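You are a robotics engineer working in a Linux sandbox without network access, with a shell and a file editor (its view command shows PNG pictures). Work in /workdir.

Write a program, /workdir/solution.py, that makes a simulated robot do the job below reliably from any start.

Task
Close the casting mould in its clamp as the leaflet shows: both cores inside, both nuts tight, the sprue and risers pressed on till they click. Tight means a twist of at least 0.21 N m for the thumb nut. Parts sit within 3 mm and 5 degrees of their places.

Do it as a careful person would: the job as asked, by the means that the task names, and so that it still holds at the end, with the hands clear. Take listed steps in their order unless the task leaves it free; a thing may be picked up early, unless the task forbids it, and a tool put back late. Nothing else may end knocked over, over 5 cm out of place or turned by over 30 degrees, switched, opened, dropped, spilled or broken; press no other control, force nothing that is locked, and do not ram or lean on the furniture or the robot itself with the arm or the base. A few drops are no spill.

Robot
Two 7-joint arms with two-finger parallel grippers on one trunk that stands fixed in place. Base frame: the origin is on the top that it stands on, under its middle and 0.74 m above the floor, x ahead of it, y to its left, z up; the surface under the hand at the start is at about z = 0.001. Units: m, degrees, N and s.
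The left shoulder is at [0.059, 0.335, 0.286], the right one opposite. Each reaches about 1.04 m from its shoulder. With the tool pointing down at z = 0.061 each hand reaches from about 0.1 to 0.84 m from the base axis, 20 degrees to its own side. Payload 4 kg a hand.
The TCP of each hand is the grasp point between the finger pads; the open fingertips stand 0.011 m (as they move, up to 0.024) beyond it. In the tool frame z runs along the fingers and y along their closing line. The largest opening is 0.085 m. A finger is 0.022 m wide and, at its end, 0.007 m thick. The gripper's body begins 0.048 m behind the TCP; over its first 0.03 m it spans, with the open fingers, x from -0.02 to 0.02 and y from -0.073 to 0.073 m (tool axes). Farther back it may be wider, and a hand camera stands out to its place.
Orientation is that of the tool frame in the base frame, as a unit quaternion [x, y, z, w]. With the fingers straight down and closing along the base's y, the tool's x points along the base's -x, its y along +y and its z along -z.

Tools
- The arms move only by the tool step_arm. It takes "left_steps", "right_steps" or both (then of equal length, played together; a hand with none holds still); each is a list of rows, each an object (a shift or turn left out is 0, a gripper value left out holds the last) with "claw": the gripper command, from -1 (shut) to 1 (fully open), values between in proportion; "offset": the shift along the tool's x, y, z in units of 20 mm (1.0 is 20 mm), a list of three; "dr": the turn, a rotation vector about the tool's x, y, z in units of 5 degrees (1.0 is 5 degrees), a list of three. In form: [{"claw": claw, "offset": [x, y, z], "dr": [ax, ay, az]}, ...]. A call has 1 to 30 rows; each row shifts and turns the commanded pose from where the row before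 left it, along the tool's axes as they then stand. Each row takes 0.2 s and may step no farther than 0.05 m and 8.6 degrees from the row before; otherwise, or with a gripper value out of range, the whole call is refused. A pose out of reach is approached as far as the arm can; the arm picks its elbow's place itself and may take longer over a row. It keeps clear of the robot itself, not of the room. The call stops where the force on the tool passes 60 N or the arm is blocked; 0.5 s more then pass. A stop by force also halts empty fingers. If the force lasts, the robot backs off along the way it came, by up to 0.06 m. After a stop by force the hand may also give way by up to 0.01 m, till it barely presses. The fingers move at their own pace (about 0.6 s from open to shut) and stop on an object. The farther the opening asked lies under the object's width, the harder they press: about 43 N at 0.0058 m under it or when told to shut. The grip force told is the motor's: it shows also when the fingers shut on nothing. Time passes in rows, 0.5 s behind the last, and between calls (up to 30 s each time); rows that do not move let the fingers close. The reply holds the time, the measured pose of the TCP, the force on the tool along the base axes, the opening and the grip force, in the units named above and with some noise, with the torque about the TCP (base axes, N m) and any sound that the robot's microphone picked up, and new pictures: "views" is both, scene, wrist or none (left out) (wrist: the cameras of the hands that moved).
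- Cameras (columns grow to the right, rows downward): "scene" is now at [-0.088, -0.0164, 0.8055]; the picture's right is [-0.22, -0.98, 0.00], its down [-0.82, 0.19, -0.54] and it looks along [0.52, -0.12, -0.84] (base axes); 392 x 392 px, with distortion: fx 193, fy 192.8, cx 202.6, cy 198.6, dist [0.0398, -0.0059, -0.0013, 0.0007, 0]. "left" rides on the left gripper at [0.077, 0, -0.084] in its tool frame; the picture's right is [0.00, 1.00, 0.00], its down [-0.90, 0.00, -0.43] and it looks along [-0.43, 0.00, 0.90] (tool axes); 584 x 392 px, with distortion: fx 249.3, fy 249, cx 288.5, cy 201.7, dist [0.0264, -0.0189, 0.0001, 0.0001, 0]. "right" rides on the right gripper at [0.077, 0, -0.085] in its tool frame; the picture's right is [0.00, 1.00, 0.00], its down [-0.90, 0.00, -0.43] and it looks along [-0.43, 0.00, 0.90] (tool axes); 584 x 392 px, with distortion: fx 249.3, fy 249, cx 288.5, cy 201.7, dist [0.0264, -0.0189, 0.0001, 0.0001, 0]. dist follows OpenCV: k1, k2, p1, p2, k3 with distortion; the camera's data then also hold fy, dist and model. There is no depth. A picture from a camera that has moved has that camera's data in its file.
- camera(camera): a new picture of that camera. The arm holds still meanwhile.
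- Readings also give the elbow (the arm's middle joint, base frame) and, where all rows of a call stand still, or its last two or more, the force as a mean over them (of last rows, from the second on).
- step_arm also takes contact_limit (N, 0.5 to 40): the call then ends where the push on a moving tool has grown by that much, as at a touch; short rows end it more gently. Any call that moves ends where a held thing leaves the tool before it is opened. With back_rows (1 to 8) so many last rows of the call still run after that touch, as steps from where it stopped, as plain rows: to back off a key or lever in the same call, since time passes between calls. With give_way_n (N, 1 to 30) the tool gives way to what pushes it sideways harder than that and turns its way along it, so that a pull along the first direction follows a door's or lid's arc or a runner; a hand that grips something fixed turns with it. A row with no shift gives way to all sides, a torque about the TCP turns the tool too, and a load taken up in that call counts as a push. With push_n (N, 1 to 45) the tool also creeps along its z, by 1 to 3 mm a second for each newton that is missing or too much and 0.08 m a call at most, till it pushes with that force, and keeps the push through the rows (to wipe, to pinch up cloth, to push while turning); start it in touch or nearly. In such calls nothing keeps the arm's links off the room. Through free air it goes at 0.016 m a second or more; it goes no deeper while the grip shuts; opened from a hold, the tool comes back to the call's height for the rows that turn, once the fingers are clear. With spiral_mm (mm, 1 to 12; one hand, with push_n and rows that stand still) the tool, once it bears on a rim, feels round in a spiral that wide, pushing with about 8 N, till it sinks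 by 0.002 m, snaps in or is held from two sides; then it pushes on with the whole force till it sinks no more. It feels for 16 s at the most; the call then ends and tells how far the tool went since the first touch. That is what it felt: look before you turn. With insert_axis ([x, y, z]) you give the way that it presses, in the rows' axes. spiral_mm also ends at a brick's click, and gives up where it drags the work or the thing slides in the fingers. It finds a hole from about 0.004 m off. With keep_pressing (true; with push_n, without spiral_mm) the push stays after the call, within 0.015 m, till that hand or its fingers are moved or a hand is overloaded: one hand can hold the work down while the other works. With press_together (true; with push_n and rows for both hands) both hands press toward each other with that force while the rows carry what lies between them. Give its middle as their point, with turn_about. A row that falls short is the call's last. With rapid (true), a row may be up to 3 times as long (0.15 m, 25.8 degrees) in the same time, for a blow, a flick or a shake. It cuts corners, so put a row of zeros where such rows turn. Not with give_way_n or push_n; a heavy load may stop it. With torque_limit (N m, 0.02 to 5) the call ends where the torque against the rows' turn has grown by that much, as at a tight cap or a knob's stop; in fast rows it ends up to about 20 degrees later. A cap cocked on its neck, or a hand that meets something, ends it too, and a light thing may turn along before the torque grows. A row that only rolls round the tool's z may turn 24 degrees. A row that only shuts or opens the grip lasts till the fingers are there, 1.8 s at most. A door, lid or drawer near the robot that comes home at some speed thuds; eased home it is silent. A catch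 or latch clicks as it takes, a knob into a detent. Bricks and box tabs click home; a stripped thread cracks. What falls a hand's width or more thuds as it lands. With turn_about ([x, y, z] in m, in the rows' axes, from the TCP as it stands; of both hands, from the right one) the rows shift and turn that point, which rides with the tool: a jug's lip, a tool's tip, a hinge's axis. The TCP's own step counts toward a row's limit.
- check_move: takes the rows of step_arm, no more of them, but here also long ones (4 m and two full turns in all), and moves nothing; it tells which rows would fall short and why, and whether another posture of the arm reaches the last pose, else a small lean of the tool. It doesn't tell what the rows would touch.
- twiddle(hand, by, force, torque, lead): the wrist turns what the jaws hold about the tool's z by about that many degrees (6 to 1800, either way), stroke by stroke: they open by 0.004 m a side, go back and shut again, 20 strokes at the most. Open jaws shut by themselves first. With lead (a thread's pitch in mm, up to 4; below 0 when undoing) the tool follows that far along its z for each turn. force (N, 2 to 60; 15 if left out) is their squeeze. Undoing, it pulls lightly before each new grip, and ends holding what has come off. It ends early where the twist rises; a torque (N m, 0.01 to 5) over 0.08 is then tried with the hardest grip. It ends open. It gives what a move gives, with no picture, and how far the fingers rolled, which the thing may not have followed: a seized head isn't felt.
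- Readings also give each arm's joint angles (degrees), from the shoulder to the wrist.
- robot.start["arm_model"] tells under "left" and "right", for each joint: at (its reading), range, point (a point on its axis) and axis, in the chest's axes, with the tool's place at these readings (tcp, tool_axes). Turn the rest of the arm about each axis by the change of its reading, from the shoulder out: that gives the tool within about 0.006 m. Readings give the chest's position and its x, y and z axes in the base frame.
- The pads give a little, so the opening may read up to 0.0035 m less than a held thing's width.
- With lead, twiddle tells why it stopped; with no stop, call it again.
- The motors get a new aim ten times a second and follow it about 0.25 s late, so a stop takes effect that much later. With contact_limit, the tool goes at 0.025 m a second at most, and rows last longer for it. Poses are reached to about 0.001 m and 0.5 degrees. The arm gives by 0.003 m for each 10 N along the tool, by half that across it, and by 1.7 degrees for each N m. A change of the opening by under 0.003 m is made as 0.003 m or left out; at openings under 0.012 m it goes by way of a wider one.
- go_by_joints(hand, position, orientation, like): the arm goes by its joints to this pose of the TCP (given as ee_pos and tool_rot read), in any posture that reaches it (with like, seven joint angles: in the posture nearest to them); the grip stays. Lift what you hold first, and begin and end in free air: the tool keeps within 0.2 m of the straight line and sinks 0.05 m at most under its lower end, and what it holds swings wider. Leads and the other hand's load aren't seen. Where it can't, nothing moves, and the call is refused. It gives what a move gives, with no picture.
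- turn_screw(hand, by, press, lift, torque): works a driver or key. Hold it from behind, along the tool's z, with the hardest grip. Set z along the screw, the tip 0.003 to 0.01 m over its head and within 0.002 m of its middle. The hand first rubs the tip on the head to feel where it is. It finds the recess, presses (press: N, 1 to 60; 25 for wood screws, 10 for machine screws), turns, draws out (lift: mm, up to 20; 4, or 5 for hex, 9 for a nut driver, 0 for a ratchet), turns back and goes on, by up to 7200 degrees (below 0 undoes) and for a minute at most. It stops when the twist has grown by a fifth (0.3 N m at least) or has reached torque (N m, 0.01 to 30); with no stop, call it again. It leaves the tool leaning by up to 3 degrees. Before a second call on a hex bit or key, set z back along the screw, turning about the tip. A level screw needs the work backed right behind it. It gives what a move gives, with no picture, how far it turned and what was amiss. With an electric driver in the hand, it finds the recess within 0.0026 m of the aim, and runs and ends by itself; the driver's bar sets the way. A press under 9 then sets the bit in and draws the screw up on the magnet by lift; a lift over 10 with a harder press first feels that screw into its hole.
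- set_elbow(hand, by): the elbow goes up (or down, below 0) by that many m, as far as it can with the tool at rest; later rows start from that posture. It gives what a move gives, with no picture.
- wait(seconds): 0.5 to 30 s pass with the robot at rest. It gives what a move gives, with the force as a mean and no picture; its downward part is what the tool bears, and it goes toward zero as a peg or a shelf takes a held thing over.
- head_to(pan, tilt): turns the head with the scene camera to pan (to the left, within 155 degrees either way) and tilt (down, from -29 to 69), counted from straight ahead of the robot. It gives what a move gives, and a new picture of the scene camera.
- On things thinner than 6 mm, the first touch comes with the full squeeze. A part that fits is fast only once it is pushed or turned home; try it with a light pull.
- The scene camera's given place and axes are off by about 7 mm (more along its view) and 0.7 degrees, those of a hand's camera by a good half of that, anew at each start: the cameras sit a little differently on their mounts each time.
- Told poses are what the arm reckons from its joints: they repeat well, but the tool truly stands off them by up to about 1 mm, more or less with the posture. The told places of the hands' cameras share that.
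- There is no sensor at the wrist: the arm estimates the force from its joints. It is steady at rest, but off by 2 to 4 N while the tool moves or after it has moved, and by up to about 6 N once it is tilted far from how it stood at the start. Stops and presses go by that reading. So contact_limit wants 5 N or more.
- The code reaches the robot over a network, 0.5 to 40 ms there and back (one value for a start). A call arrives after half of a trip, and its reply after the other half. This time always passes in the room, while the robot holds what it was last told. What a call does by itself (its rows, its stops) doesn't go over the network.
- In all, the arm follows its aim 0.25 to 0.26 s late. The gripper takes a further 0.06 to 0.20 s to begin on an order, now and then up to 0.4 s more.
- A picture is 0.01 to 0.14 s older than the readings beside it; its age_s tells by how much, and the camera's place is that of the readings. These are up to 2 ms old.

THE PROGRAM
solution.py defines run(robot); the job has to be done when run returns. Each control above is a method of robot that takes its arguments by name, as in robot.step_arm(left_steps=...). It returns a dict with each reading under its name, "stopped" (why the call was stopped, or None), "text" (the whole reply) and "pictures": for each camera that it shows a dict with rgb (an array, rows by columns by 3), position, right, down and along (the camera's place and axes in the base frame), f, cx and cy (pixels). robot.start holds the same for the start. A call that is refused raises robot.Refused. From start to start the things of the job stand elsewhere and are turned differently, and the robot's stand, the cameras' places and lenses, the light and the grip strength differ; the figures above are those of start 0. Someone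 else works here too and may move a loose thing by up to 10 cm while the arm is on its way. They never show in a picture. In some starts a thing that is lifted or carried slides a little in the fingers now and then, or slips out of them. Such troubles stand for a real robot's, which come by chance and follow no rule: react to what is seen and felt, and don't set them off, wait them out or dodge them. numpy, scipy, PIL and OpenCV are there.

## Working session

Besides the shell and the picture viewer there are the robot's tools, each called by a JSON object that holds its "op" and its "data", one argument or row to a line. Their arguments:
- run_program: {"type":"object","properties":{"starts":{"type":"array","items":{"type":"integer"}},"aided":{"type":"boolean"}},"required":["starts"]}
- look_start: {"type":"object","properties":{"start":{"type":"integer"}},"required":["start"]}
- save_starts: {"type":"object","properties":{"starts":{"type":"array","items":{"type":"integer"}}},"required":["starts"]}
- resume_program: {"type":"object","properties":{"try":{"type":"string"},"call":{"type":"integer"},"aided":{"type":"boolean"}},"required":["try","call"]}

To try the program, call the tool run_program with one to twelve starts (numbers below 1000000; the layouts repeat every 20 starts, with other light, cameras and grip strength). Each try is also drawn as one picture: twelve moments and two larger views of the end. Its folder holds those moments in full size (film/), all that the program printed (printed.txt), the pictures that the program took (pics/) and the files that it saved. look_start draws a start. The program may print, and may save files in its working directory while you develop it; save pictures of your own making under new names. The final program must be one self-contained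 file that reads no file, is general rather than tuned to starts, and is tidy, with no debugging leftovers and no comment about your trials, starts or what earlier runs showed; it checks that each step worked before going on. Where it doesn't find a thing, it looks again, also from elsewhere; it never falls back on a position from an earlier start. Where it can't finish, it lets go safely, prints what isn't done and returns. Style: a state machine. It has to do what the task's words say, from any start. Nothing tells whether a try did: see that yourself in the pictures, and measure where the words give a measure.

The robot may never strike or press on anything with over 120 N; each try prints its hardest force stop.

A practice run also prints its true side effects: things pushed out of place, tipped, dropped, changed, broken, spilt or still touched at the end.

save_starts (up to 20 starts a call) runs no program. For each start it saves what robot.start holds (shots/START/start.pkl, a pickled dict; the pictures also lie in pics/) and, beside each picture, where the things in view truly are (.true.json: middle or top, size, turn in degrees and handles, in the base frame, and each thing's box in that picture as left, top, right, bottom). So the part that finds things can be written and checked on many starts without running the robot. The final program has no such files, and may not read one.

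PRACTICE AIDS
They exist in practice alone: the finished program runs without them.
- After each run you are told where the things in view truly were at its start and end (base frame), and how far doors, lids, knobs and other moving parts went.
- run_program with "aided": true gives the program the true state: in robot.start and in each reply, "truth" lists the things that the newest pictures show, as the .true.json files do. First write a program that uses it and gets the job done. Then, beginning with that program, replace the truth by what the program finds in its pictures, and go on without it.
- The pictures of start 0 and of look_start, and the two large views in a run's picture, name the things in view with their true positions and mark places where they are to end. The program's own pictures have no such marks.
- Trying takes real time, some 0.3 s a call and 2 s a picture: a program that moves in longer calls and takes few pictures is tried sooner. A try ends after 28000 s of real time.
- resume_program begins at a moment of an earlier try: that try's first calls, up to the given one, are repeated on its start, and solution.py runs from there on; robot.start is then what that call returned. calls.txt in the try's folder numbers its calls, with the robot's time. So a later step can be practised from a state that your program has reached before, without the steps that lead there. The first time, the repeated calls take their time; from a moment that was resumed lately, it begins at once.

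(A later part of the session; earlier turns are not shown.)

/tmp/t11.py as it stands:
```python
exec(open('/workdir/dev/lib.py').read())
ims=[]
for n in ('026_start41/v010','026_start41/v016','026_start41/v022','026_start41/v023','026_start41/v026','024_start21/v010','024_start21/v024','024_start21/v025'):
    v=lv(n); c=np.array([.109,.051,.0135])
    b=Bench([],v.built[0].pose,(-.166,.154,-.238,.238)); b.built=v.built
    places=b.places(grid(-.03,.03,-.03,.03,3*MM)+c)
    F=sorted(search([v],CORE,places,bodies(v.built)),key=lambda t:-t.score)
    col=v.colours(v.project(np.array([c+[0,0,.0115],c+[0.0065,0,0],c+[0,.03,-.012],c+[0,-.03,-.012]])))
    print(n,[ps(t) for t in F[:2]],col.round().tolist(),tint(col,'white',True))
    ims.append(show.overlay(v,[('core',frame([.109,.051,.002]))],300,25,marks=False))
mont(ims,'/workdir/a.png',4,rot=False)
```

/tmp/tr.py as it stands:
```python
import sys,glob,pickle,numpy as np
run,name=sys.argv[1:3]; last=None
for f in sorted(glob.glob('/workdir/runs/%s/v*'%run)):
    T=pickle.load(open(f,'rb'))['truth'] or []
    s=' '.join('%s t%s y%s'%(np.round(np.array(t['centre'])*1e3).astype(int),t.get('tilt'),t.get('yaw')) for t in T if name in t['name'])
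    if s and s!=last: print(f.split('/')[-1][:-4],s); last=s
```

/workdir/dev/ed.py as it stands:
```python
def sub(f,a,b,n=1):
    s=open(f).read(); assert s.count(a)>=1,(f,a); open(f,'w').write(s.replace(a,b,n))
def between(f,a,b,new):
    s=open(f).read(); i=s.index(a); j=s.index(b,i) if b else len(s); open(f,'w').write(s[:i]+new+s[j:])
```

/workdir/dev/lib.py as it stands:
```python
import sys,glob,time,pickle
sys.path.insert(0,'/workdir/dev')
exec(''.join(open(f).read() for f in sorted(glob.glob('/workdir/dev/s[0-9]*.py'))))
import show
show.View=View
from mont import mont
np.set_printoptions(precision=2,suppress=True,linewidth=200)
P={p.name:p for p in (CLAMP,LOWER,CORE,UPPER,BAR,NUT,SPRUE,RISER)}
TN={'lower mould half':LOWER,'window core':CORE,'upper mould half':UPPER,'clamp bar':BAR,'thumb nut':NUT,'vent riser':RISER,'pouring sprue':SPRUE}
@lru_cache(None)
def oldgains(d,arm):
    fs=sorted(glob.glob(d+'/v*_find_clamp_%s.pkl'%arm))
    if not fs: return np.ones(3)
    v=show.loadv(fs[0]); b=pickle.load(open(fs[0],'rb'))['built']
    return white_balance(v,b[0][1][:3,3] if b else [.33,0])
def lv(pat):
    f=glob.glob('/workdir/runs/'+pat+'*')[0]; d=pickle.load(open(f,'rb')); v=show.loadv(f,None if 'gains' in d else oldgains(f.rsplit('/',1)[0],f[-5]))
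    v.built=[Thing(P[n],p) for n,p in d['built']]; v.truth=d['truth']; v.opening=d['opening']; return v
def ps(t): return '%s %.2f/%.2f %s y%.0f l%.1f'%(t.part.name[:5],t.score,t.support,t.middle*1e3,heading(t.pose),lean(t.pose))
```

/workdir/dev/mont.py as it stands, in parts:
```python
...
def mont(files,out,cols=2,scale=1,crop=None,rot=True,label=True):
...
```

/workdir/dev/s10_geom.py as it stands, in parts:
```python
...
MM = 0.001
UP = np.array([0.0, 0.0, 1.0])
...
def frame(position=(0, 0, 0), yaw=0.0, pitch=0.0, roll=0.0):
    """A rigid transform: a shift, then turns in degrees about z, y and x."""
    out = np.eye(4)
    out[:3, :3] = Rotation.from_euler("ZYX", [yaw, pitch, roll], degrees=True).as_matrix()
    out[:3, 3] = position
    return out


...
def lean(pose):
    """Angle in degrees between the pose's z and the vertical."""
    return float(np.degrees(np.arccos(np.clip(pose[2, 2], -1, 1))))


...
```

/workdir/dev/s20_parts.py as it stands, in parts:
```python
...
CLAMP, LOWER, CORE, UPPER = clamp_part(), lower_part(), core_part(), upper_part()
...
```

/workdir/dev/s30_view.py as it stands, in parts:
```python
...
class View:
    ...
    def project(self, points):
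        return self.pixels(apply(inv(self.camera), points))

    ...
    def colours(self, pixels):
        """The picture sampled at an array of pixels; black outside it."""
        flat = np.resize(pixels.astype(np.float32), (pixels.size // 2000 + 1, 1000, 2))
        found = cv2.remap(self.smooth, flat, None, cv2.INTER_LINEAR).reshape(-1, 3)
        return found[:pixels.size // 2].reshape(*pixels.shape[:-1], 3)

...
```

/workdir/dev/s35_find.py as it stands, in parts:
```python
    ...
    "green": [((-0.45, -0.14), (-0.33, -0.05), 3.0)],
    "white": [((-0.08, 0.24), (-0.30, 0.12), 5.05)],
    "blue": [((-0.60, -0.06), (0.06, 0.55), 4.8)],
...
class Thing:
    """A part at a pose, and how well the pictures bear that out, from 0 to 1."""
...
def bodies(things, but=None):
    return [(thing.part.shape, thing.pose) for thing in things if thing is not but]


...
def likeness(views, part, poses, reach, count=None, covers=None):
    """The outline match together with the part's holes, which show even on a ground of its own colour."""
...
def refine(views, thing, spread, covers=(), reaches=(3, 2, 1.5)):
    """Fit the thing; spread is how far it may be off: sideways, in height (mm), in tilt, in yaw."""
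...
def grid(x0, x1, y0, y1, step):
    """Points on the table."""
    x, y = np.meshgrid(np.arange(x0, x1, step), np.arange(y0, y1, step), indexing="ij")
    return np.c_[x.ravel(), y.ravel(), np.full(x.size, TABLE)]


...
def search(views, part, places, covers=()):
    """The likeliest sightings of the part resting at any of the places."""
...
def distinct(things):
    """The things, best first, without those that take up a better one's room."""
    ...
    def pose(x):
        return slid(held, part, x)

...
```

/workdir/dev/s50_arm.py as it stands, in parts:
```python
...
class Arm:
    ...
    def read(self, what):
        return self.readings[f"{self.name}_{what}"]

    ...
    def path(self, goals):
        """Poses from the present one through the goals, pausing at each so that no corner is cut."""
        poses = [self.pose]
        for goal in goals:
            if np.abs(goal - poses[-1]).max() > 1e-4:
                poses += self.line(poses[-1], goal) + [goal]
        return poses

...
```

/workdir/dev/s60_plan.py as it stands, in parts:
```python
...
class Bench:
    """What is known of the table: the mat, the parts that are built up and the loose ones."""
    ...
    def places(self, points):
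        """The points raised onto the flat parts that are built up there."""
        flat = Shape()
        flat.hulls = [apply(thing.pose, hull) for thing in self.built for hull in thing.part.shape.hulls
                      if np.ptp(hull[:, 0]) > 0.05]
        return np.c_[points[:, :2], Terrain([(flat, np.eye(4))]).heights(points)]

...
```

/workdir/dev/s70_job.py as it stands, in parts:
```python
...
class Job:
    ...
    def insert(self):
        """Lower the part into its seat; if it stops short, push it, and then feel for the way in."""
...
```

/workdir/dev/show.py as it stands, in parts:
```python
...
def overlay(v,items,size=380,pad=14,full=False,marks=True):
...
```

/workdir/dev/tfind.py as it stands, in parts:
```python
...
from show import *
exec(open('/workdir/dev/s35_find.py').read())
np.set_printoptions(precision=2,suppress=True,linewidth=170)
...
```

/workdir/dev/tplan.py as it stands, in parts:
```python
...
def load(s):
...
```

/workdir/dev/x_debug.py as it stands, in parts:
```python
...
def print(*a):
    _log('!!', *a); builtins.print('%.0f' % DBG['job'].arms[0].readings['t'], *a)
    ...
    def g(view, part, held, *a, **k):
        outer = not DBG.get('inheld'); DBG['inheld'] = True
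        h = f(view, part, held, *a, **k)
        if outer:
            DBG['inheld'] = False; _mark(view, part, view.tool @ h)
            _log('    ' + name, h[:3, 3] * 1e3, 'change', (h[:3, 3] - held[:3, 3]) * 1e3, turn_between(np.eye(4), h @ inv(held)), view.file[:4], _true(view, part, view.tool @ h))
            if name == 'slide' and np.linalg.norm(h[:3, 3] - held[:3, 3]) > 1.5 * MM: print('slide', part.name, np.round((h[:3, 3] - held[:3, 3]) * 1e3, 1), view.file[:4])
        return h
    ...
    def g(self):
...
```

```bash
cd /workdir/runs/026_start40; awk '($1>130 && $1<145) || ($1>215 && $1<245)' log.txt | cut -c1-200; python3 ../../dev/show.py v000* v001* v018* v019* v031* v032* -c 3 -s 480 -F; ls v00[012]* v01[89]* v03[0-3]*
```

```text
 138.0     fit1 core 0.81/0.88 [284.5 -7.3 2.0] y69.3 l0.0 moved [0.21 0.77 0.05] v018 TRUE-est [-0.46 -0.72  0.51] tilt 0
 138.0     target core 0.90 [284.5 -7.3 2.0] y69.3 l0.0 cpu 0.7 v018 TRUE-est [-0.46 -0.72  0.51] tilt 0
 138.0 choose l core
 138.0     plan l cost 59 op 27 tw 216>140 tilt 0 seat cpu 0.2
 138.0 approach l core
 141.6     fit1 core 0.00/0.02 [285.8 -5.9 2.0] y70.0 l0.0 moved [ 1.34  1.4  -0.03] v019 TRUE-est [-58.79 -40.12   0.54] tilt 0
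 141.6     fit2 core 0.24/0.09 [284.5 -7.2 1.9] y69.5 l0.0 moved [-1.31 -1.35 -0.02] v019 TRUE-est [-57.48 -38.76   0.56] tilt 0
 141.6     fit2 core 0.26/0.07 [284.2 -6.8 2.8] y70.4 l2.3 moved [-1.32 -1.3   0.88] v019 TRUE-est [-57.47 -38.82  -0.34] tilt 0
 141.6 !! approach: the core is no longer where it was
 141.6 recover l core
 144.7 inspect l core
 217.1 align l core
 217.1     slide [-0.37  0.03 41.93] change [-0.    0.    0.11] [-0. -0.  0.] v031 TRUE-est [-0.48 -1.36  0.73] tilt 1
 217.1     fit1 lower 0.00/0.00 [338.4 -4.2 12.0] y90.3 l0.0 moved [ 0.29 -0.21 -0.04] v031 TRUE-est [-0.44 -0.82  0.04] tilt 0
 219.8 insert l core
 221.9       {'contact_limit': 6} [338.5 -16.9 64.8] y90.5 l179.7 F [0.5, 1.2, 2.5] T [-0.04, -0.07, 0.15] op 0.0127 48.6  stopped in row 8 (left hand): the force on the tool changed by as much as was
 221.9     over seat -1.13
 221.9 release l core
 223.9 check l core
 223.9     fit1 core 0.49/0.64 [338.3 -15.6 24.4] y0.9 l0.1 moved [0.1  0.37 0.4 ] v032 TRUE-est [-0.27 -1.4   0.1 ] tilt 0
 223.9 !! check: the core is not seen to be in its seat
 223.9 recover l core
 226.5 inspect l core
 238.9     fit3 core 0.00/0.00 [322.8 73.6 10.7] y2.5 l79.3 moved [-0.94  2.19 -8.  ] v035 TRUE-est [ 26.42 -66.32  23.13] tilt 0
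 238.9     fit3 core 0.24/0.40 [307.9 71.0 15.5] y-5.4 l29.8 moved [ 0.15  1.54 -4.8 ] v035 TRUE-est [ 27.42 -60.    10.54] tilt 0
 238.9     fit3 core 0.09/0.34 [337.8 -51.0 18.9] y177.7 l28.4 moved [-0.97  0.77 -7.3 ] v035 TRUE-est [ 5.7  33.68  6.94] tilt 0
 238.9     fit3 core 0.23/0.45 [310.1 68.5 22.1] y-179.9 l91.1 moved [ 1.16  2.35 -4.82] v035 TRUE-est [ 16.37 -62.61  14.15] tilt 0
 238.9     fit3 core 0.65/0.84 [338.3 -16.3 22.6] y90.5 l0.1 moved [ 0.08 -0.29 -1.41] v035 TRUE-est [-0.26 -0.74  1.91] tilt 0
 238.9     -> accept cpu 5.8
 238.9 survey l upper mould half
v000_find_clamp_l.pkl
v001_find_clamp_r.pkl
v002_find_clamp_r.pkl
v018_examine_l.pkl
v019_approach_l.pkl
v030_grasp_l.pkl
v031_align_l.pkl
v032_check_l.pkl
v033_inspect_l.pkl
```

View /workdir/a.png

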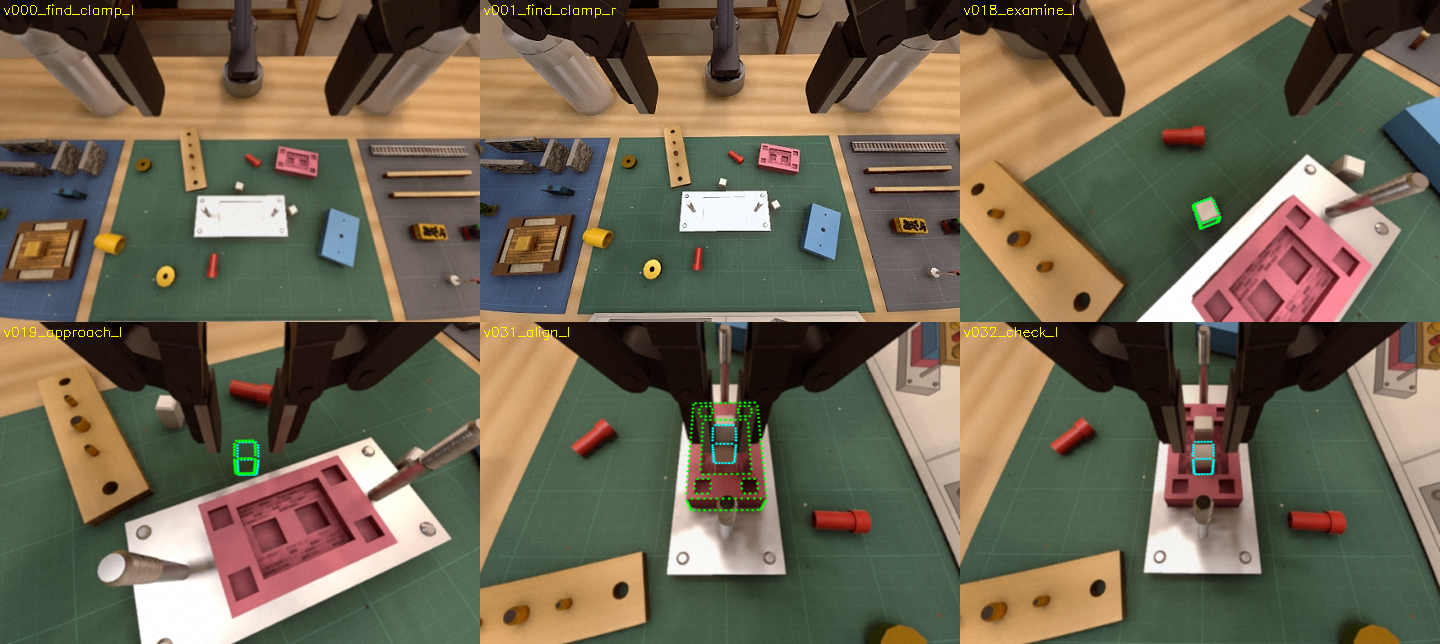

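```bash
cd /workdir; cat > /tmp/t13.py <<'E'
exec(open('/workdir/dev/lib.py').read())
import os
for f in sorted(glob.glob('/workdir/runs/02[456]*/v000*')+glob.glob('/workdir/runs/019*/v000*')):
    run=f.split('/')[-2]; v=lv(run+'/v000'); x,y=.33,0
    st=sorted(glob.glob('/workdir/runs/'+run+'/state_*'))
    c=pickle.load(open(st[-1],'rb'))['built'][0][1] if st else None
    t0=time.time(); F=distinct(search([v],CLAMP,grid(x-.18,x+.18,y-.3,y+.3,4*MM)))
    print(run,[ps(t) for t in F[:2]],None if c is None else (F[0].pose-c)[:2,3]*1e3 if F else '', '%.1f'%(time.time()-t0))
E
python3 /tmp/t13.py
```

```text
019_start10 ['clamp 0.56/0.73 [385.8   -4.9    9.88] y90 l0.1', 'clamp 0.22/0.44 [269.91 296.5   10.06] y84 l0.1'] [-2.29  0.04] 1.0
019_start11 ['clamp 0.60/0.78 [389.74  46.61  11.33] y90 l0.2', 'clamp 0.08/0.35 [ 236.11 -250.96   10.18] y123 l0.1'] [1.89 1.68] 0.8
019_start18 ['clamp 0.62/0.80 [391.49  43.7   10.82] y90 l0.1', 'clamp 0.11/0.33 [ 253.76 -255.65   10.12] y100 l0.0'] [ 2.31 -1.13] 0.9
019_start2 ['clamp 0.28/0.48 [336.96  -5.08  10.68] y90 l0.2', 'clamp 0.11/0.31 [160.37 247.84  10.  ] y21 l0.0'] [-0.72  0.16] 0.8
019_start4 ['clamp 0.66/0.87 [290.32  44.73  12.54] y90 l0.2', 'clamp 0.26/0.50 [ 151.53 -256.39    9.68] y112 l0.0'] [ 2.43 -0.07] 0.9
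019_start5 ['clamp 0.59/0.79 [384.47  46.64  12.48] y90 l0.1', 'clamp 0.09/0.34 [ 242.35 -251.16    9.94] y105 l0.1'] [-3.8   1.66] 0.9
019_start6 ['clamp 0.65/0.86 [ 336.77 -105.79   10.97] y90 l0.2', 'clamp 0.16/0.36 [178.25 216.03  10.  ] y34 l0.0'] [-1.04 -1.1 ] 0.8
019_start7 ['clamp 0.66/0.86 [ 334.57 -103.53   10.84] y90 l0.1', 'clamp 0.28/0.47 [218.99 245.73  10.09] y97 l0.1'] [-3.3   1.75] 0.9
019_start8 ['clamp 0.64/0.81 [381.87 -57.24  11.95] y90 l0.2', 'clamp 0.24/0.45 [266.08 279.26  10.07] y83 l0.0'] [-6.3  -2.05] 0.9
019_start9 ['clamp 0.58/0.77 [393.57  43.93  11.19] y90 l0.0', 'clamp 0.11/0.34 [ 256.01 -254.67    9.87] y98 l0.0'] [ 4.63 -0.97] 1.0
024_start12 ['clamp 0.53/0.75 [331.8   -5.04   9.63] y90 l0.0', 'clamp 0.12/0.31 [161.61 237.9   10.17] y26 l0.0'] [-5.98  0.07] 0.9
024_start13 ['clamp 0.60/0.82 [330.68  -4.56   9.17] y90 l0.1', 'clamp 0.22/0.45 [219.42 299.97  10.09] y82 l0.0'] [ 112.94 -300.98] 0.8
024_start14 ['clamp 0.65/0.86 [ 340.77 -105.94   12.38] y90 l0.2', 'clamp 0.16/0.38 [182.93 212.29  10.24] y18 l0.0'] [ 2.54 -0.92] 0.9
024_start15 ['clamp 0.65/0.84 [282.13  -4.71  11.01] y90 l0.0', 'clamp 0.16/0.39 [ 485.7  -153.71   10.05] y140 l0.0'] [-5.79  0.44] 1.1
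024_start17 ['clamp 0.53/0.75 [335.99  41.24   8.88] y90 l0.4', 'clamp 0.10/0.36 [ 189.6  -245.54    9.82] y146 l0.0'] [-1.89 -4.03] 0.9
024_start19 ['clamp 0.56/0.76 [389.76  39.66  10.41] y90 l0.2', 'clamp 0.10/0.31 [ 250.88 -252.97    9.79] y104 l0.0'] [ 1.08 -4.53] 1.0
024_start20 ['clamp 0.62/0.85 [339.54  -4.83  11.3 ] y90 l0.1', 'clamp 0.12/0.33 [163.07 236.84  10.24] y25 l0.0'] [1.68 0.6 ] 0.9
024_start21 ['clamp 0.53/0.72 [289.53  92.1   10.94] y90 l0.2', 'clamp 0.14/0.34 [484.56 294.88   9.93] y48 l0.0'] [ 1.34 -2.74] 1.0
024_start22 ['clamp 0.57/0.79 [332.26  -5.23   8.95] y89 l0.3', 'clamp 0.22/0.48 [223.02 294.42  10.07] y79 l0.1'] [-5.61 -0.28] 0.9
024_start23 ['clamp 0.61/0.84 [337.6   -2.88  10.79] y90 l0.2', 'clamp 0.10/0.28 [160.88 242.75  10.29] y22 l0.0'] [-0.54  1.94] 1.0
024_start28 ['clamp 0.57/0.73 [380.26 -50.45   8.9 ] y90 l0.1', 'clamp 0.29/0.46 [269.07 276.47  10.18] y87 l0.2'] [-7.71  4.36] 1.0
024_start36 ['clamp 0.66/0.86 [288.49  47.82  12.85] y90 l0.4', 'clamp 0.19/0.38 [ 150.91 -250.41    9.77] y113 l0.0'] [0.58 2.23] 1.1
025_start12 ['clamp 0.54/0.77 [331.65  -5.25   9.52] y89 l0.0', 'clamp 0.14/0.33 [163.66 238.81  10.25] y25 l0.0'] [-6.11 -0.12] 0.9
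025_start13 ['clamp 0.61/0.84 [330.67  -4.83   9.01] y90 l0.2', 'clamp 0.23/0.46 [218.52 299.97  10.06] y81 l0.0'] [-6.91  0.29] 1.0
025_start15 ['clamp 0.66/0.86 [281.99  -4.6   10.35] y90 l0.1', 'clamp 0.18/0.42 [ 486.35 -153.62   10.05] y141 l0.0'] [-5.95  0.48] 1.1
025_start21 ['clamp 0.51/0.68 [289.57  92.19  11.02] y90 l0.2', 'clamp 0.14/0.34 [482.58 292.82  10.  ] y48 l0.0'] [ 1.53 -2.59] 1.0
026_start40 ['clamp 0.28/0.51 [342.54  -7.12  10.33] y90 l0.0', 'clamp 0.10/0.27 [160.36 243.97  10.1 ] y19 l0.0'] [ 4.38 -3.15] 0.9
026_start41 ['clamp 0.47/0.65 [289.35  96.76  10.86] y90 l0.3', 'clamp 0.11/0.40 [483.54 290.22  10.08] y89 l0.0'] [1.09 2.17] 1.0
026_start42 ['clamp 0.38/0.61 [337.76  -4.13  11.52] y90 l0.2', 'clamp 0.11/0.31 [157.5  236.81   9.99] y21 l0.0'] [0.23 0.75] 0.9
026_start43 ['clamp 0.57/0.79 [340.16  -0.69  12.12] y90 l0.1', 'clamp 0.13/0.34 [221.11 283.8   10.06] y82 l0.1'] [2.15 4.  ] 0.8
026_start44 ['clamp 0.69/0.87 [290.46  41.73  11.35] y90 l0.3', 'clamp 0.19/0.46 [484.26  71.02  10.01] y81 l0.0'] [ 2.41 -3.08] 1.1
026_start45 ['clamp 0.48/0.68 [390.09  41.52  11.63] y90 l0.0', 'clamp 0.07/0.29 [ 238.04 -259.8    10.  ] y117 l0.0'] [ 2.43 -3.42] 1.0
```

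```bash
cd /workdir; python3 - <<'E'
import sys; sys.path.insert(0,'dev')
from ed import *
sub('dev/s35_find.py','"white": [((-0.08, 0.24), (-0.30, 0.12), 5.05)]','"white": [((-0.08, 0.18), (-0.25, 0.10), 5.05)]')
E
cat > /tmp/t14.py <<'E'
exec(open('/workdir/dev/lib.py').read())
ims=[]
for run in ('019_start2','026_start40','026_start42','026_start41','024_start28','019_start7'):
    v=lv(run+'/v000'); x,y=.33,0
    F=distinct(search([v],CLAMP,grid(x-.18,x+.18,y-.3,y+.3,4*MM)))
    print(run,[ps(t) for t in F[:2]],[ps(refine([v],t,(3,5,1,3),(),(6,4,2,1.5))) for t in F[:2]])
    ims.append(show.overlay(v,[('clamp',F[0].pose)],480,20))
mont(ims[:3],'/workdir/a.png',3,rot=False)
E
python3 /tmp/t14.py; python3 /tmp/t11.py | cut -c1-130;  python3 /tmp/t14.py >/dev/null
```

```text
019_start2 ['clamp 0.28/0.48 [336.96  -5.08  10.68] y90 l0.2'] ['clamp 0.58/0.81 [338.12  -5.23  20.51] y90 l0.5']
026_start40 ['clamp 0.28/0.51 [342.54  -7.12  10.33] y90 l0.0'] ['clamp 0.60/0.84 [346.19  -4.17  23.89] y90 l0.3']
026_start42 ['clamp 0.38/0.61 [337.76  -4.13  11.52] y90 l0.2'] ['clamp 0.51/0.72 [338.54  -3.39  18.54] y90 l0.2']
026_start41 ['clamp 0.47/0.65 [289.35  96.76  10.86] y90 l0.3', 'clamp 0.11/0.30 [482.58 293.27  10.12] y51 l0.1'] ['clamp 0.63/0.83 [292.86  94.    19.97] y90 l0.5', 'clamp 0.12/0.33 [482.18 293.87  10.46] y50 l0.6']
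024_start28 ['clamp 0.57/0.73 [380.26 -50.45   8.9 ] y90 l0.1', 'clamp 0.28/0.46 [269.07 276.47  10.18] y87 l0.2'] ['clamp 0.24/0.78 [379.97 -50.35   6.7 ] y90 l1.2', 'clamp -0.05/0.58 [268.37 281.76   5.94] y89 l1.7']
019_start7 ['clamp 0.66/0.86 [ 334.57 -103.53   10.84] y90 l0.1', 'clamp 0.25/0.47 [219.54 244.8   10.05] y96 l0.1'] ['clamp 0.65/0.85 [ 334.88 -103.03   12.46] y90 l0.3', 'clamp 0.26/0.50 [221.41 245.39   9.58] y93 l0.7']
026_start41/v010 ['core 0.61/0.76 [108.29  50.13   8.33] y83 l90.0', 'core 0.58/0.79 [110.17  50.91  13.52] y77 l0.0'] [[259.0, 23
026_start41/v016 ['core 0.59/0.79 [109.95  50.85  13.44] y75 l0.0', 'core 0.56/0.72 [108.36  49.74   8.32] y47 l90.0'] [[231.0, 20
026_start41/v022 ['core 0.54/0.71 [109.23  48.86   8.4 ] y76 l90.0', 'core 0.53/0.74 [111.74  49.68  13.53] y75 l0.0'] [[264.0, 23
026_start41/v023 ['core 0.43/0.61 [112.18  51.52  13.46] y19 l0.0', 'core 0.39/0.54 [107.97  48.03   8.53] y105 l90.0'] [[248.0, 2
026_start41/v026 ['core 0.58/0.79 [109.84  51.03   8.47] y7 l90.0', 'core 0.54/0.73 [115.21  48.53  13.5 ] y69 l0.0'] [[78.0, 63.0
024_start21/v010 ['core 0.64/0.81 [107.91  51.95   8.32] y69 l90.0', 'core 0.58/0.79 [111.98  52.2   13.54] y83 l0.0'] [[242.0, 23
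024_start21/v024 ['core 0.36/0.45 [111.93  50.99  13.53] y75 l0.0', 'core 0.15/0.46 [106.94  51.4    8.54] y-91 l90.0'] [[230.0, 2
024_start21/v025 [] [[108.0, 90.0, 73.0], [115.0, 93.0, 71.0], [162.0, 120.0, 79.0], [133.0, 94.0, 51.0]] [0. 0. 0. 0.]
```

View /workdir/a.png

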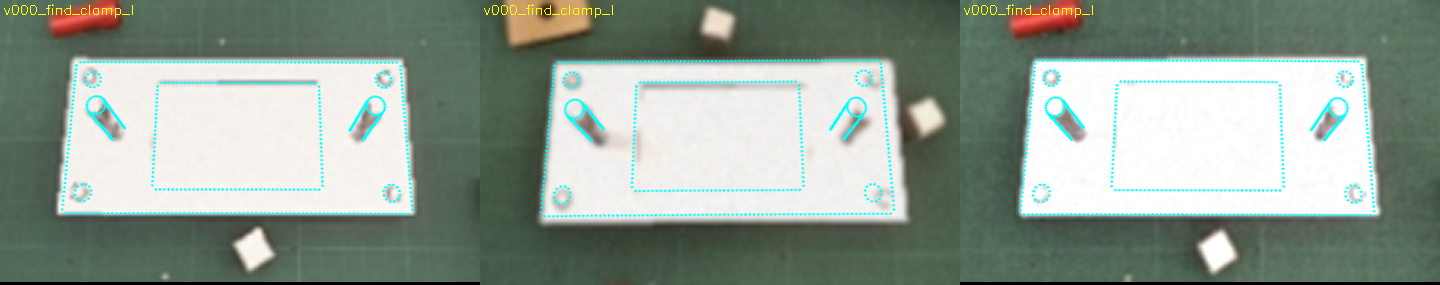

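```bash
cd /workdir; cat > /tmp/t15.py <<'E'
exec(open('/workdir/dev/lib.py').read())
v=lv('024_start21/v024'); print(v.gains,[t for t in v.truth if 'core' in t['name']])
b=Bench([],v.built[0].pose,(-.166,.154,-.238,.238)); b.built=v.built
c=np.array([.109,.051,.0135]); ims=[]
F=sorted(search([v],CORE,b.places(grid(-.03,.03,-.03,.03,2*MM)+c),bodies(v.built)),key=lambda t:-t.score)
print([ps(t) for t in F]); ims.append(show.overlay(v,[('core',F[0].pose)],400,15))
for yaw in (60,70,80):
    t=refine([v],Thing(CORE,frame([.109,.051,.002],yaw)),(2,.7,.3,5),bodies(v.built),(4,2,1.5)); print(ps(t), likeness([v],CORE,t.pose[None],2*MM)); 
ims.append(show.overlay(v,[('core',t.pose)],400,15)); ims.append(show.overlay(v,[('core',t.pose)],400,15,marks=False))
p=v.project(c+[0,0,.0115]); print(v.colours(p+np.array([[0,0],[3,3],[-5,5],[0,7],[7,0],[-7,0]])))
print(np.log(v.colours(p+np.array([[0,0],[25,0],[0,-25],[-25,0],[0,25]]))+8)@np.array([[1,-1,0],[0,-1,1]]).T)
mont(ims,'/workdir/a.png',3,rot=False)
E
python3 /tmp/t15.py
```

```text
Traceback (most recent call last):
  File "/tmp/t15.py", line 2, in <module>
    v=lv('024_start21/v024'); print(v.gains,[t for t in v.truth if 'core' in t['name']])
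                                    ^^^^^^^
AttributeError: 'View' object has no attribute 'gains'
```

View /workdir/a.png

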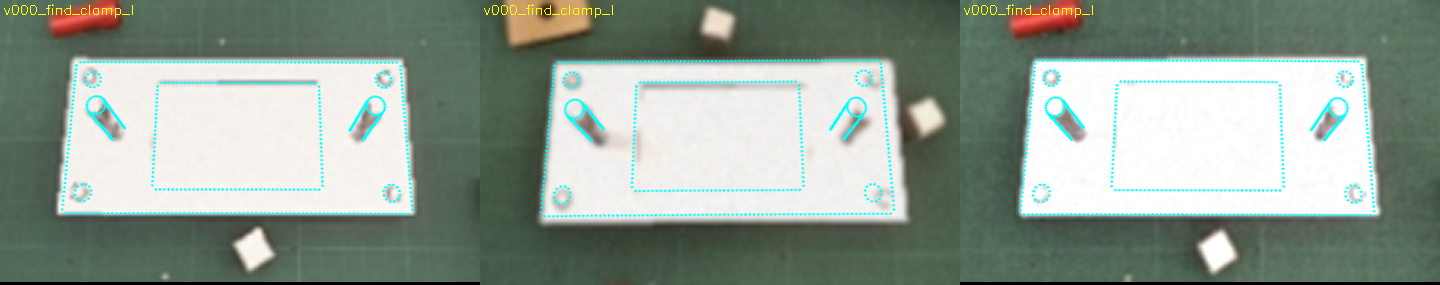

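```bash
cd /workdir; sed -i 's/print(v.gains,/print(/' /tmp/t15.py; python3 /tmp/t15.py
```

```text
[{'name': 'window core', 'centre': [0.11, 0.051, 0.012], 'size': [0.013, 0.013, 0.023], 'yaw': -24.0, 'tilt': 13, 'foot_top_z': [0.0, 0.025]}, {'name': 'window core', 'centre': [0.288, 0.107, 0.036], 'size': [0.013, 0.013, 0.023], 'yaw': -90.0, 'tilt': 0, 'foot_top_z': [0.024, 0.047]}]
['core 0.40/0.57 [108.8   51.93  13.46] y67 l0.0', 'core 0.15/0.45 [106.98  51.56   8.52] y-150 l90.0', 'core 0.12/0.48 [113.16  48.22   8.45] y-71 l90.0']
core 0.34/0.50 [108.64  51.74  13.54] y63 l0.0 [0.69]
core 0.40/0.56 [108.73  51.86  13.45] y68 l0.0 [0.72]
core 0.39/0.49 [109.09  51.51  13.45] y75 l0.0 [0.8]
[[229.67 201.07 179.75]
 [233.91 206.91 184.4 ]
 [219.58 193.02 171.65]
 [226.6  200.12 179.05]
 [236.42 208.61 185.16]
 [213.2  187.35 167.36]]
[[ 0.13 -0.11]
 [-0.22 -0.24]
 [ 0.28 -0.38]
 [ 0.31 -0.48]
 [-0.21 -0.3 ]]
```

View /workdir/a.png

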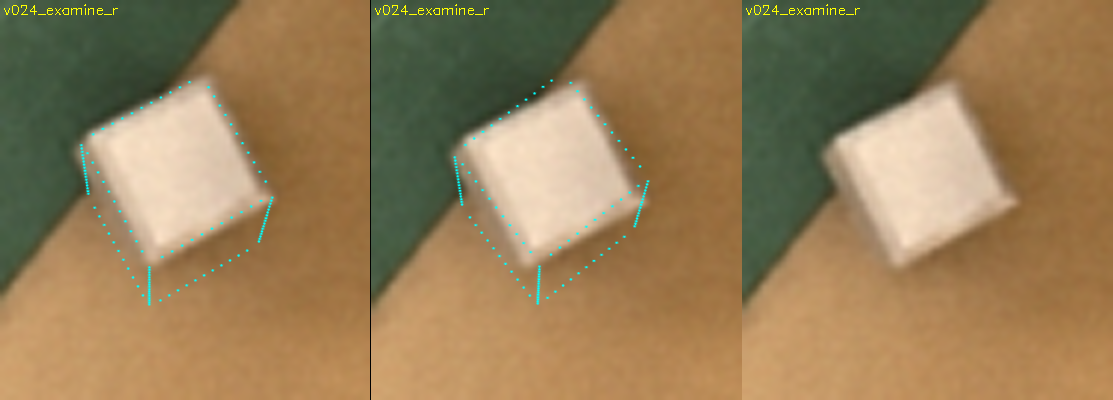

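```bash
cd /workdir/runs; python3 /tmp/tr.py 026_start45 "clamp bar" | cut -c1-80; python3 /tmp/tr.py 026_start45 "thumb nut" | head -30 | cut -c1-80; cd 026_start45; awk '($1>420 && $1<440)' log.txt | cut -c1-200; python3 ../../dev/show.py v056* v06[0-4]* -c 3 -s 420 -p 60; ls v056* v06[0-4]*
```

```text
v000_find_clamp_l [221 -50  11] t0 y179.0
v038_inspect_l [386  61  82] t12 y90.0
v042_grasp_l [387  61  82] t12 y90.0
v043_set_down_l [425 237  28] t0 y120.0
v044_examine_l [427 237  11] t0 y120.0
v046_grasp_l [427 238  11] t0 y120.0
v047_align_l [388  45 106] t0 y90.0
v048_check_l [388  46  69] t0 y90.0
v068_grasp_r [389  46  69] t0 y90.0
v079_inspect_r [388  45  69] t0 y90.0
v100_insert_r [388  45  73] t6 y90.0
v101_insert_r [388  46  74] t8 y89.0
v102_set_down_r [388  46  74] t7 y89.0
v110_insert_r [388  46  74] t8 y89.0
v111_align_r [388  46  74] t7 y89.0
v119_insert_r [388  46  74] t7 y90.0
v120_insert_r [388  46  74] t8 y90.0
v121_align_r [388  44  69] t0 y90.0
v122_insert_r [388  45  72] t6 y90.0
v123_insert_r [388  46  74] t8 y90.0
v124_set_down_r [388  44  69] t0 y90.0
v131_insert_r [388  45  72] t6 y90.0
v132_insert_r [388  46  74] t8 y90.0
v133_align_r [388  46  74] t7 y90.0
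v134_insert_r [388  46  74] t8 y90.0
v136_align_r [388  46  74] t7 y90.0
v144_insert_r [388  46  74] t8 y90.0
v000_find_clamp_l [473  24  10] t0 y-155.0 [305  35  10] t0 y-21.0
v053_inspect_l [451  70  10] t180 y-143.0 [305  35  10] t0 y-21.0
v058_set_down_l [328 239  26] t179 y104.0 [305  35  10] t0 y-21.0
v059_examine_r [328 237  10] t180 y104.0 [305  35  10] t0 y-21.0
v062_align_r [389 103 103] t180 y82.0 [305  35  10] t0 y-21.0
v063_check_r [388 103  78] t180 y84.0 [305  35  10] t0 y-21.0
v068_grasp_r [389 103  78] t179 y85.0 [305  35  10] t0 y-21.0
v069_set_down_r [302 234  33] t140 y62.0 [305  35  10] t0 y-21.0
v072_grasp_r [303 246  10] t180 y61.0 [305  35  10] t0 y-21.0
v073_align_r [388 103 104] t180 y36.0 [305  35  10] t0 y-21.0
v074_check_r [388 103  78] t180 y39.0 [305  35  10] t0 y-21.0
v079_inspect_r [388 102  78] t180 y39.0 [305  35  10] t0 y-21.0
v084_set_down_r [304 210  34] t141 y11.0 [305  35  10] t0 y-21.0
v085_examine_r [303 220  10] t180 y16.0 [305  35  10] t0 y-21.0
v087_grasp_r [303 220  10] t180 y17.0 [305  35  10] t0 y-21.0
v088_align_r [388 103 104] t180 y-13.0 [305  35  10] t0 y-21.0
v089_check_r [388 103  78] t180 y-4.0 [305  35  10] t0 y-21.0
v094_grasp_r [388 103  78] t180 y-4.0 [306  35  10] t0 y-21.0
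v095_set_down_r [388 103  78] t180 y-4.0 [278 185  19] t1 y-55.0
v096_examine_r [388 103  78] t180 y-4.0 [278 186  10] t0 y-56.0
v098_grasp_r [388 103  78] t180 y-4.0 [278 187  10] t0 y-56.0
v099_align_r [388 103  78] t180 y-4.0 [388 102 103] t0 y-66.0
v100_insert_r [388 103  75] t174 y-4.0 [389 104  92] t0 y-67.0
v101_insert_r [388 103  75] t173 y-4.0 [388 105  91] t7 y-67.0
v102_set_down_r [388 103  76] t173 y-4.0 [278 186  25] t0 y-56.0
v103_inspect_r [388 103  76] t173 y-4.0 [278 187  10] t0 y-57.0
v107_grasp_r [388 103  76] t173 y-4.0 [279 187  10] t0 y-57.0
v108_align_r [388 103  76] t173 y-4.0 [388 104 104] t1 y-78.0
v109_insert_r [388 103  75] t173 y-4.0 [388 103  92] t2 y-78.0
v110_insert_r [388 103  75] t173 y-5.0 [377 105  92] t5 y-78.0
 420.5 grasp r thumb nut
 422.0       {'contact_limit': 9} [327.1 237.1 32.3] y-97.9 l179.9 F [1.2, 1.5, 0.8] T [-0.36, 0.27, -0.09] op 0.042 0.1  
 423.2     held [ 0.46 -0.01 30.41] change [ 0.05 -0.01 -0.  ] [ 0. -0. -0.] v061 TRUE-est [ 0.79 -0.54  0.01] tilt 180
 423.2 carry r thumb nut
 426.9 align r thumb nut
 426.9     slide [ 0.47 -0.01 35.5 ] change [ 0.01 -0.    5.09] [-0.   -0.03 -0.  ] v062 TRUE-est [1.09 0.42 4.6 ] tilt 180
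 426.9 !! slide thumb nut [ 0.  -0.   5.1] v062
 426.9     fit1 clamp 0.00/0.00 [387.6 44.8 2.0] y90.0 l0.0 moved [-0.09 -0.13  0.  ] v062 
 432.4 insert r thumb nut
 434.3       {'contact_limit': 6} [387.6 102.8 110.1] y-120.0 l179.9 F [0.8, 1.4, -0.3] T [-0.43, 0.24, -0.13] op 0.0267 39.2  
 434.3     over seat 4.60
 434.3 release r thumb nut
 436.6 check r thumb nut
 436.6     fit1 thumb 0.43/0.54 [388.4 103.4 77.5] y0.2 l0.1 moved [ 0.72  0.46 -0.5 ] v063 TRUE-est [-0.36 -0.4  -7.5 ] tilt 180
 436.6 !! check: the thumb nut is not seen to be in its seat
 436.6 recover r thumb nut
 438.9 inspect r thumb nut
v056_approach_l.pkl
v060_approach_r.pkl
v061_grasp_r.pkl
v062_align_r.pkl
v063_check_r.pkl
v064_inspect_r.pkl
```

View /workdir/a.png

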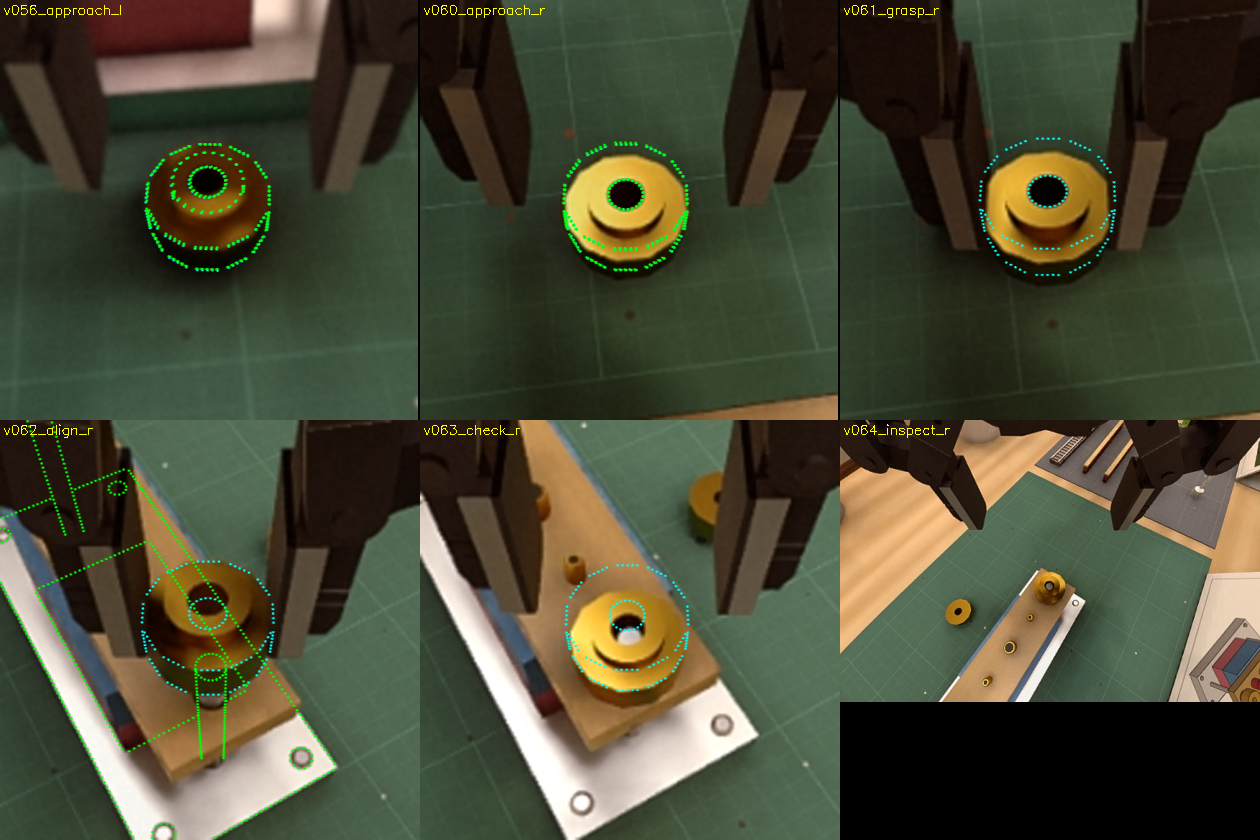

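```bash
cd /workdir; cat > /tmp/t16.py <<'E'
exec(open('/workdir/dev/lib.py').read())
import collections
from multiprocessing import Pool
def one(d):
    out=[]
    run=d.split('/')[-1]; fs=[f.split('/')[-1] for f in sorted(glob.glob(d+'/v*'))]
    for i,f in enumerate(fs):
        if 'approach' not in f: continue
        v=lv(run+'/'+f[:4])
        if not v.truth or not v.items: continue
        n,pose=v.items[-1]; part=P[n]; t=Thing(part,pose)
        if 180 not in part.pitches or t.lying: continue
        m=[x for x in v.truth if TN.get(x['name']) is part and np.linalg.norm((t.middle-x['centre'])[:2])<.008 and not 20<x['tilt']<160]
        if not m: continue
        vs=[lv(run+'/'+g[:4]) for g in fs[i-1:i] if 'examine' in g or 'inspect' in g]+[v]
        cov=bodies(v.built); r={}
        for flip in (0,1):
            p=pose@frame(UP*part.height,pitch=180) if flip else pose
            a=refine([v],Thing(part,p),(2,.5,.05,3),cov,(5,3,1.5)); b=refine(vs,a,(1,1,.05,2),cov)
            r[(lean(p)>90)==(m[0]['tilt']>90)]=(a.support,b.support,b.score)
        out.append((n,m[0]['tilt']>90,*np.subtract(r[True],r[False]),r[True][1],run+'/'+f[:4]))
    return out
with Pool(2) as p: R=sum(p.map(one,sorted(glob.glob('/workdir/runs/019_*')+glob.glob('/workdir/runs/02[456]_*'))),[])
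D=collections.defaultdict(list)
for r in R: D[r[:2]].append(r[2:])
for k,v in sorted(D.items()):
    v=sorted(v,key=lambda x:x[1]); print(k,len(v),'min',np.min([x[:4] for x in v],0),'med',np.median([x[:4] for x in v],0),[(x[4],round(x[0],2),round(x[1],2)) for x in v[:3]])
E
python3 /tmp/t16.py
```

```text
('lower mould half', False) 43 min [-0.02 -0.03  0.13  0.69] med [0.02 0.02 0.2  0.97] [('024_start13/v019', np.float64(0.0), np.float64(-0.03)), ('025_start12/v017', np.float64(0.05), np.float64(-0.02)), ('024_start20/v012', np.float64(-0.02), np.float64(-0.01))]
('riser', False) 36 min [0.44 0.37 0.42 0.8 ] med [0.61 0.48 0.56 0.88] [('019_start4/v082', np.float64(0.48), np.float64(0.37)), ('024_start20/v079', np.float64(0.56), np.float64(0.38)), ('024_start22/v095', np.float64(0.51), np.float64(0.39))]
('sprue', False) 19 min [0.38 0.45 0.51 0.93] med [0.53 0.48 0.58 0.98] [('019_start18/v067', np.float64(0.46), np.float64(0.45)), ('024_start36/v073', np.float64(0.54), np.float64(0.45)), ('024_start17/v068', np.float64(0.5), np.float64(0.45))]
('thumb nut', False) 48 min [ 0.13 -0.07 -0.02  0.55] med [0.5  0.29 0.34 0.89] [('026_start45/v093', np.float64(0.13), np.float64(-0.07)), ('025_start21/v093', np.float64(0.5), np.float64(0.21)), ('024_start20/v048', np.float64(0.5), np.float64(0.22))]
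('thumb nut', True) 6 min [-0.27 -0.17 -0.14  0.58] med [0.16 0.11 0.16 0.79] [('025_start21/v139', np.float64(-0.22), np.float64(-0.17)), ('026_start45/v078', np.float64(0.05), np.float64(-0.01)), ('025_start21/v138', np.float64(-0.27), np.float64(0.0))]
('upper mould half', False) 41 min [0.36 0.21 0.36 0.8 ] med [0.57 0.26 0.45 0.99] [('025_start13/v079', np.float64(0.6), np.float64(0.21)), ('026_start44/v031', np.float64(0.71), np.float64(0.21)), ('026_start42/v030', np.float64(0.52), np.float64(0.21))]
('upper mould half', True) 6 min [-0.22  0.14  0.38  0.92] med [-0.2   0.17  0.63  0.96] [('025_start15/v098', np.float64(-0.18), np.float64(0.14)), ('025_start13/v096', np.float64(-0.2), np.float64(0.15)), ('025_start15/v115', np.float64(-0.22), np.float64(0.17))]
```

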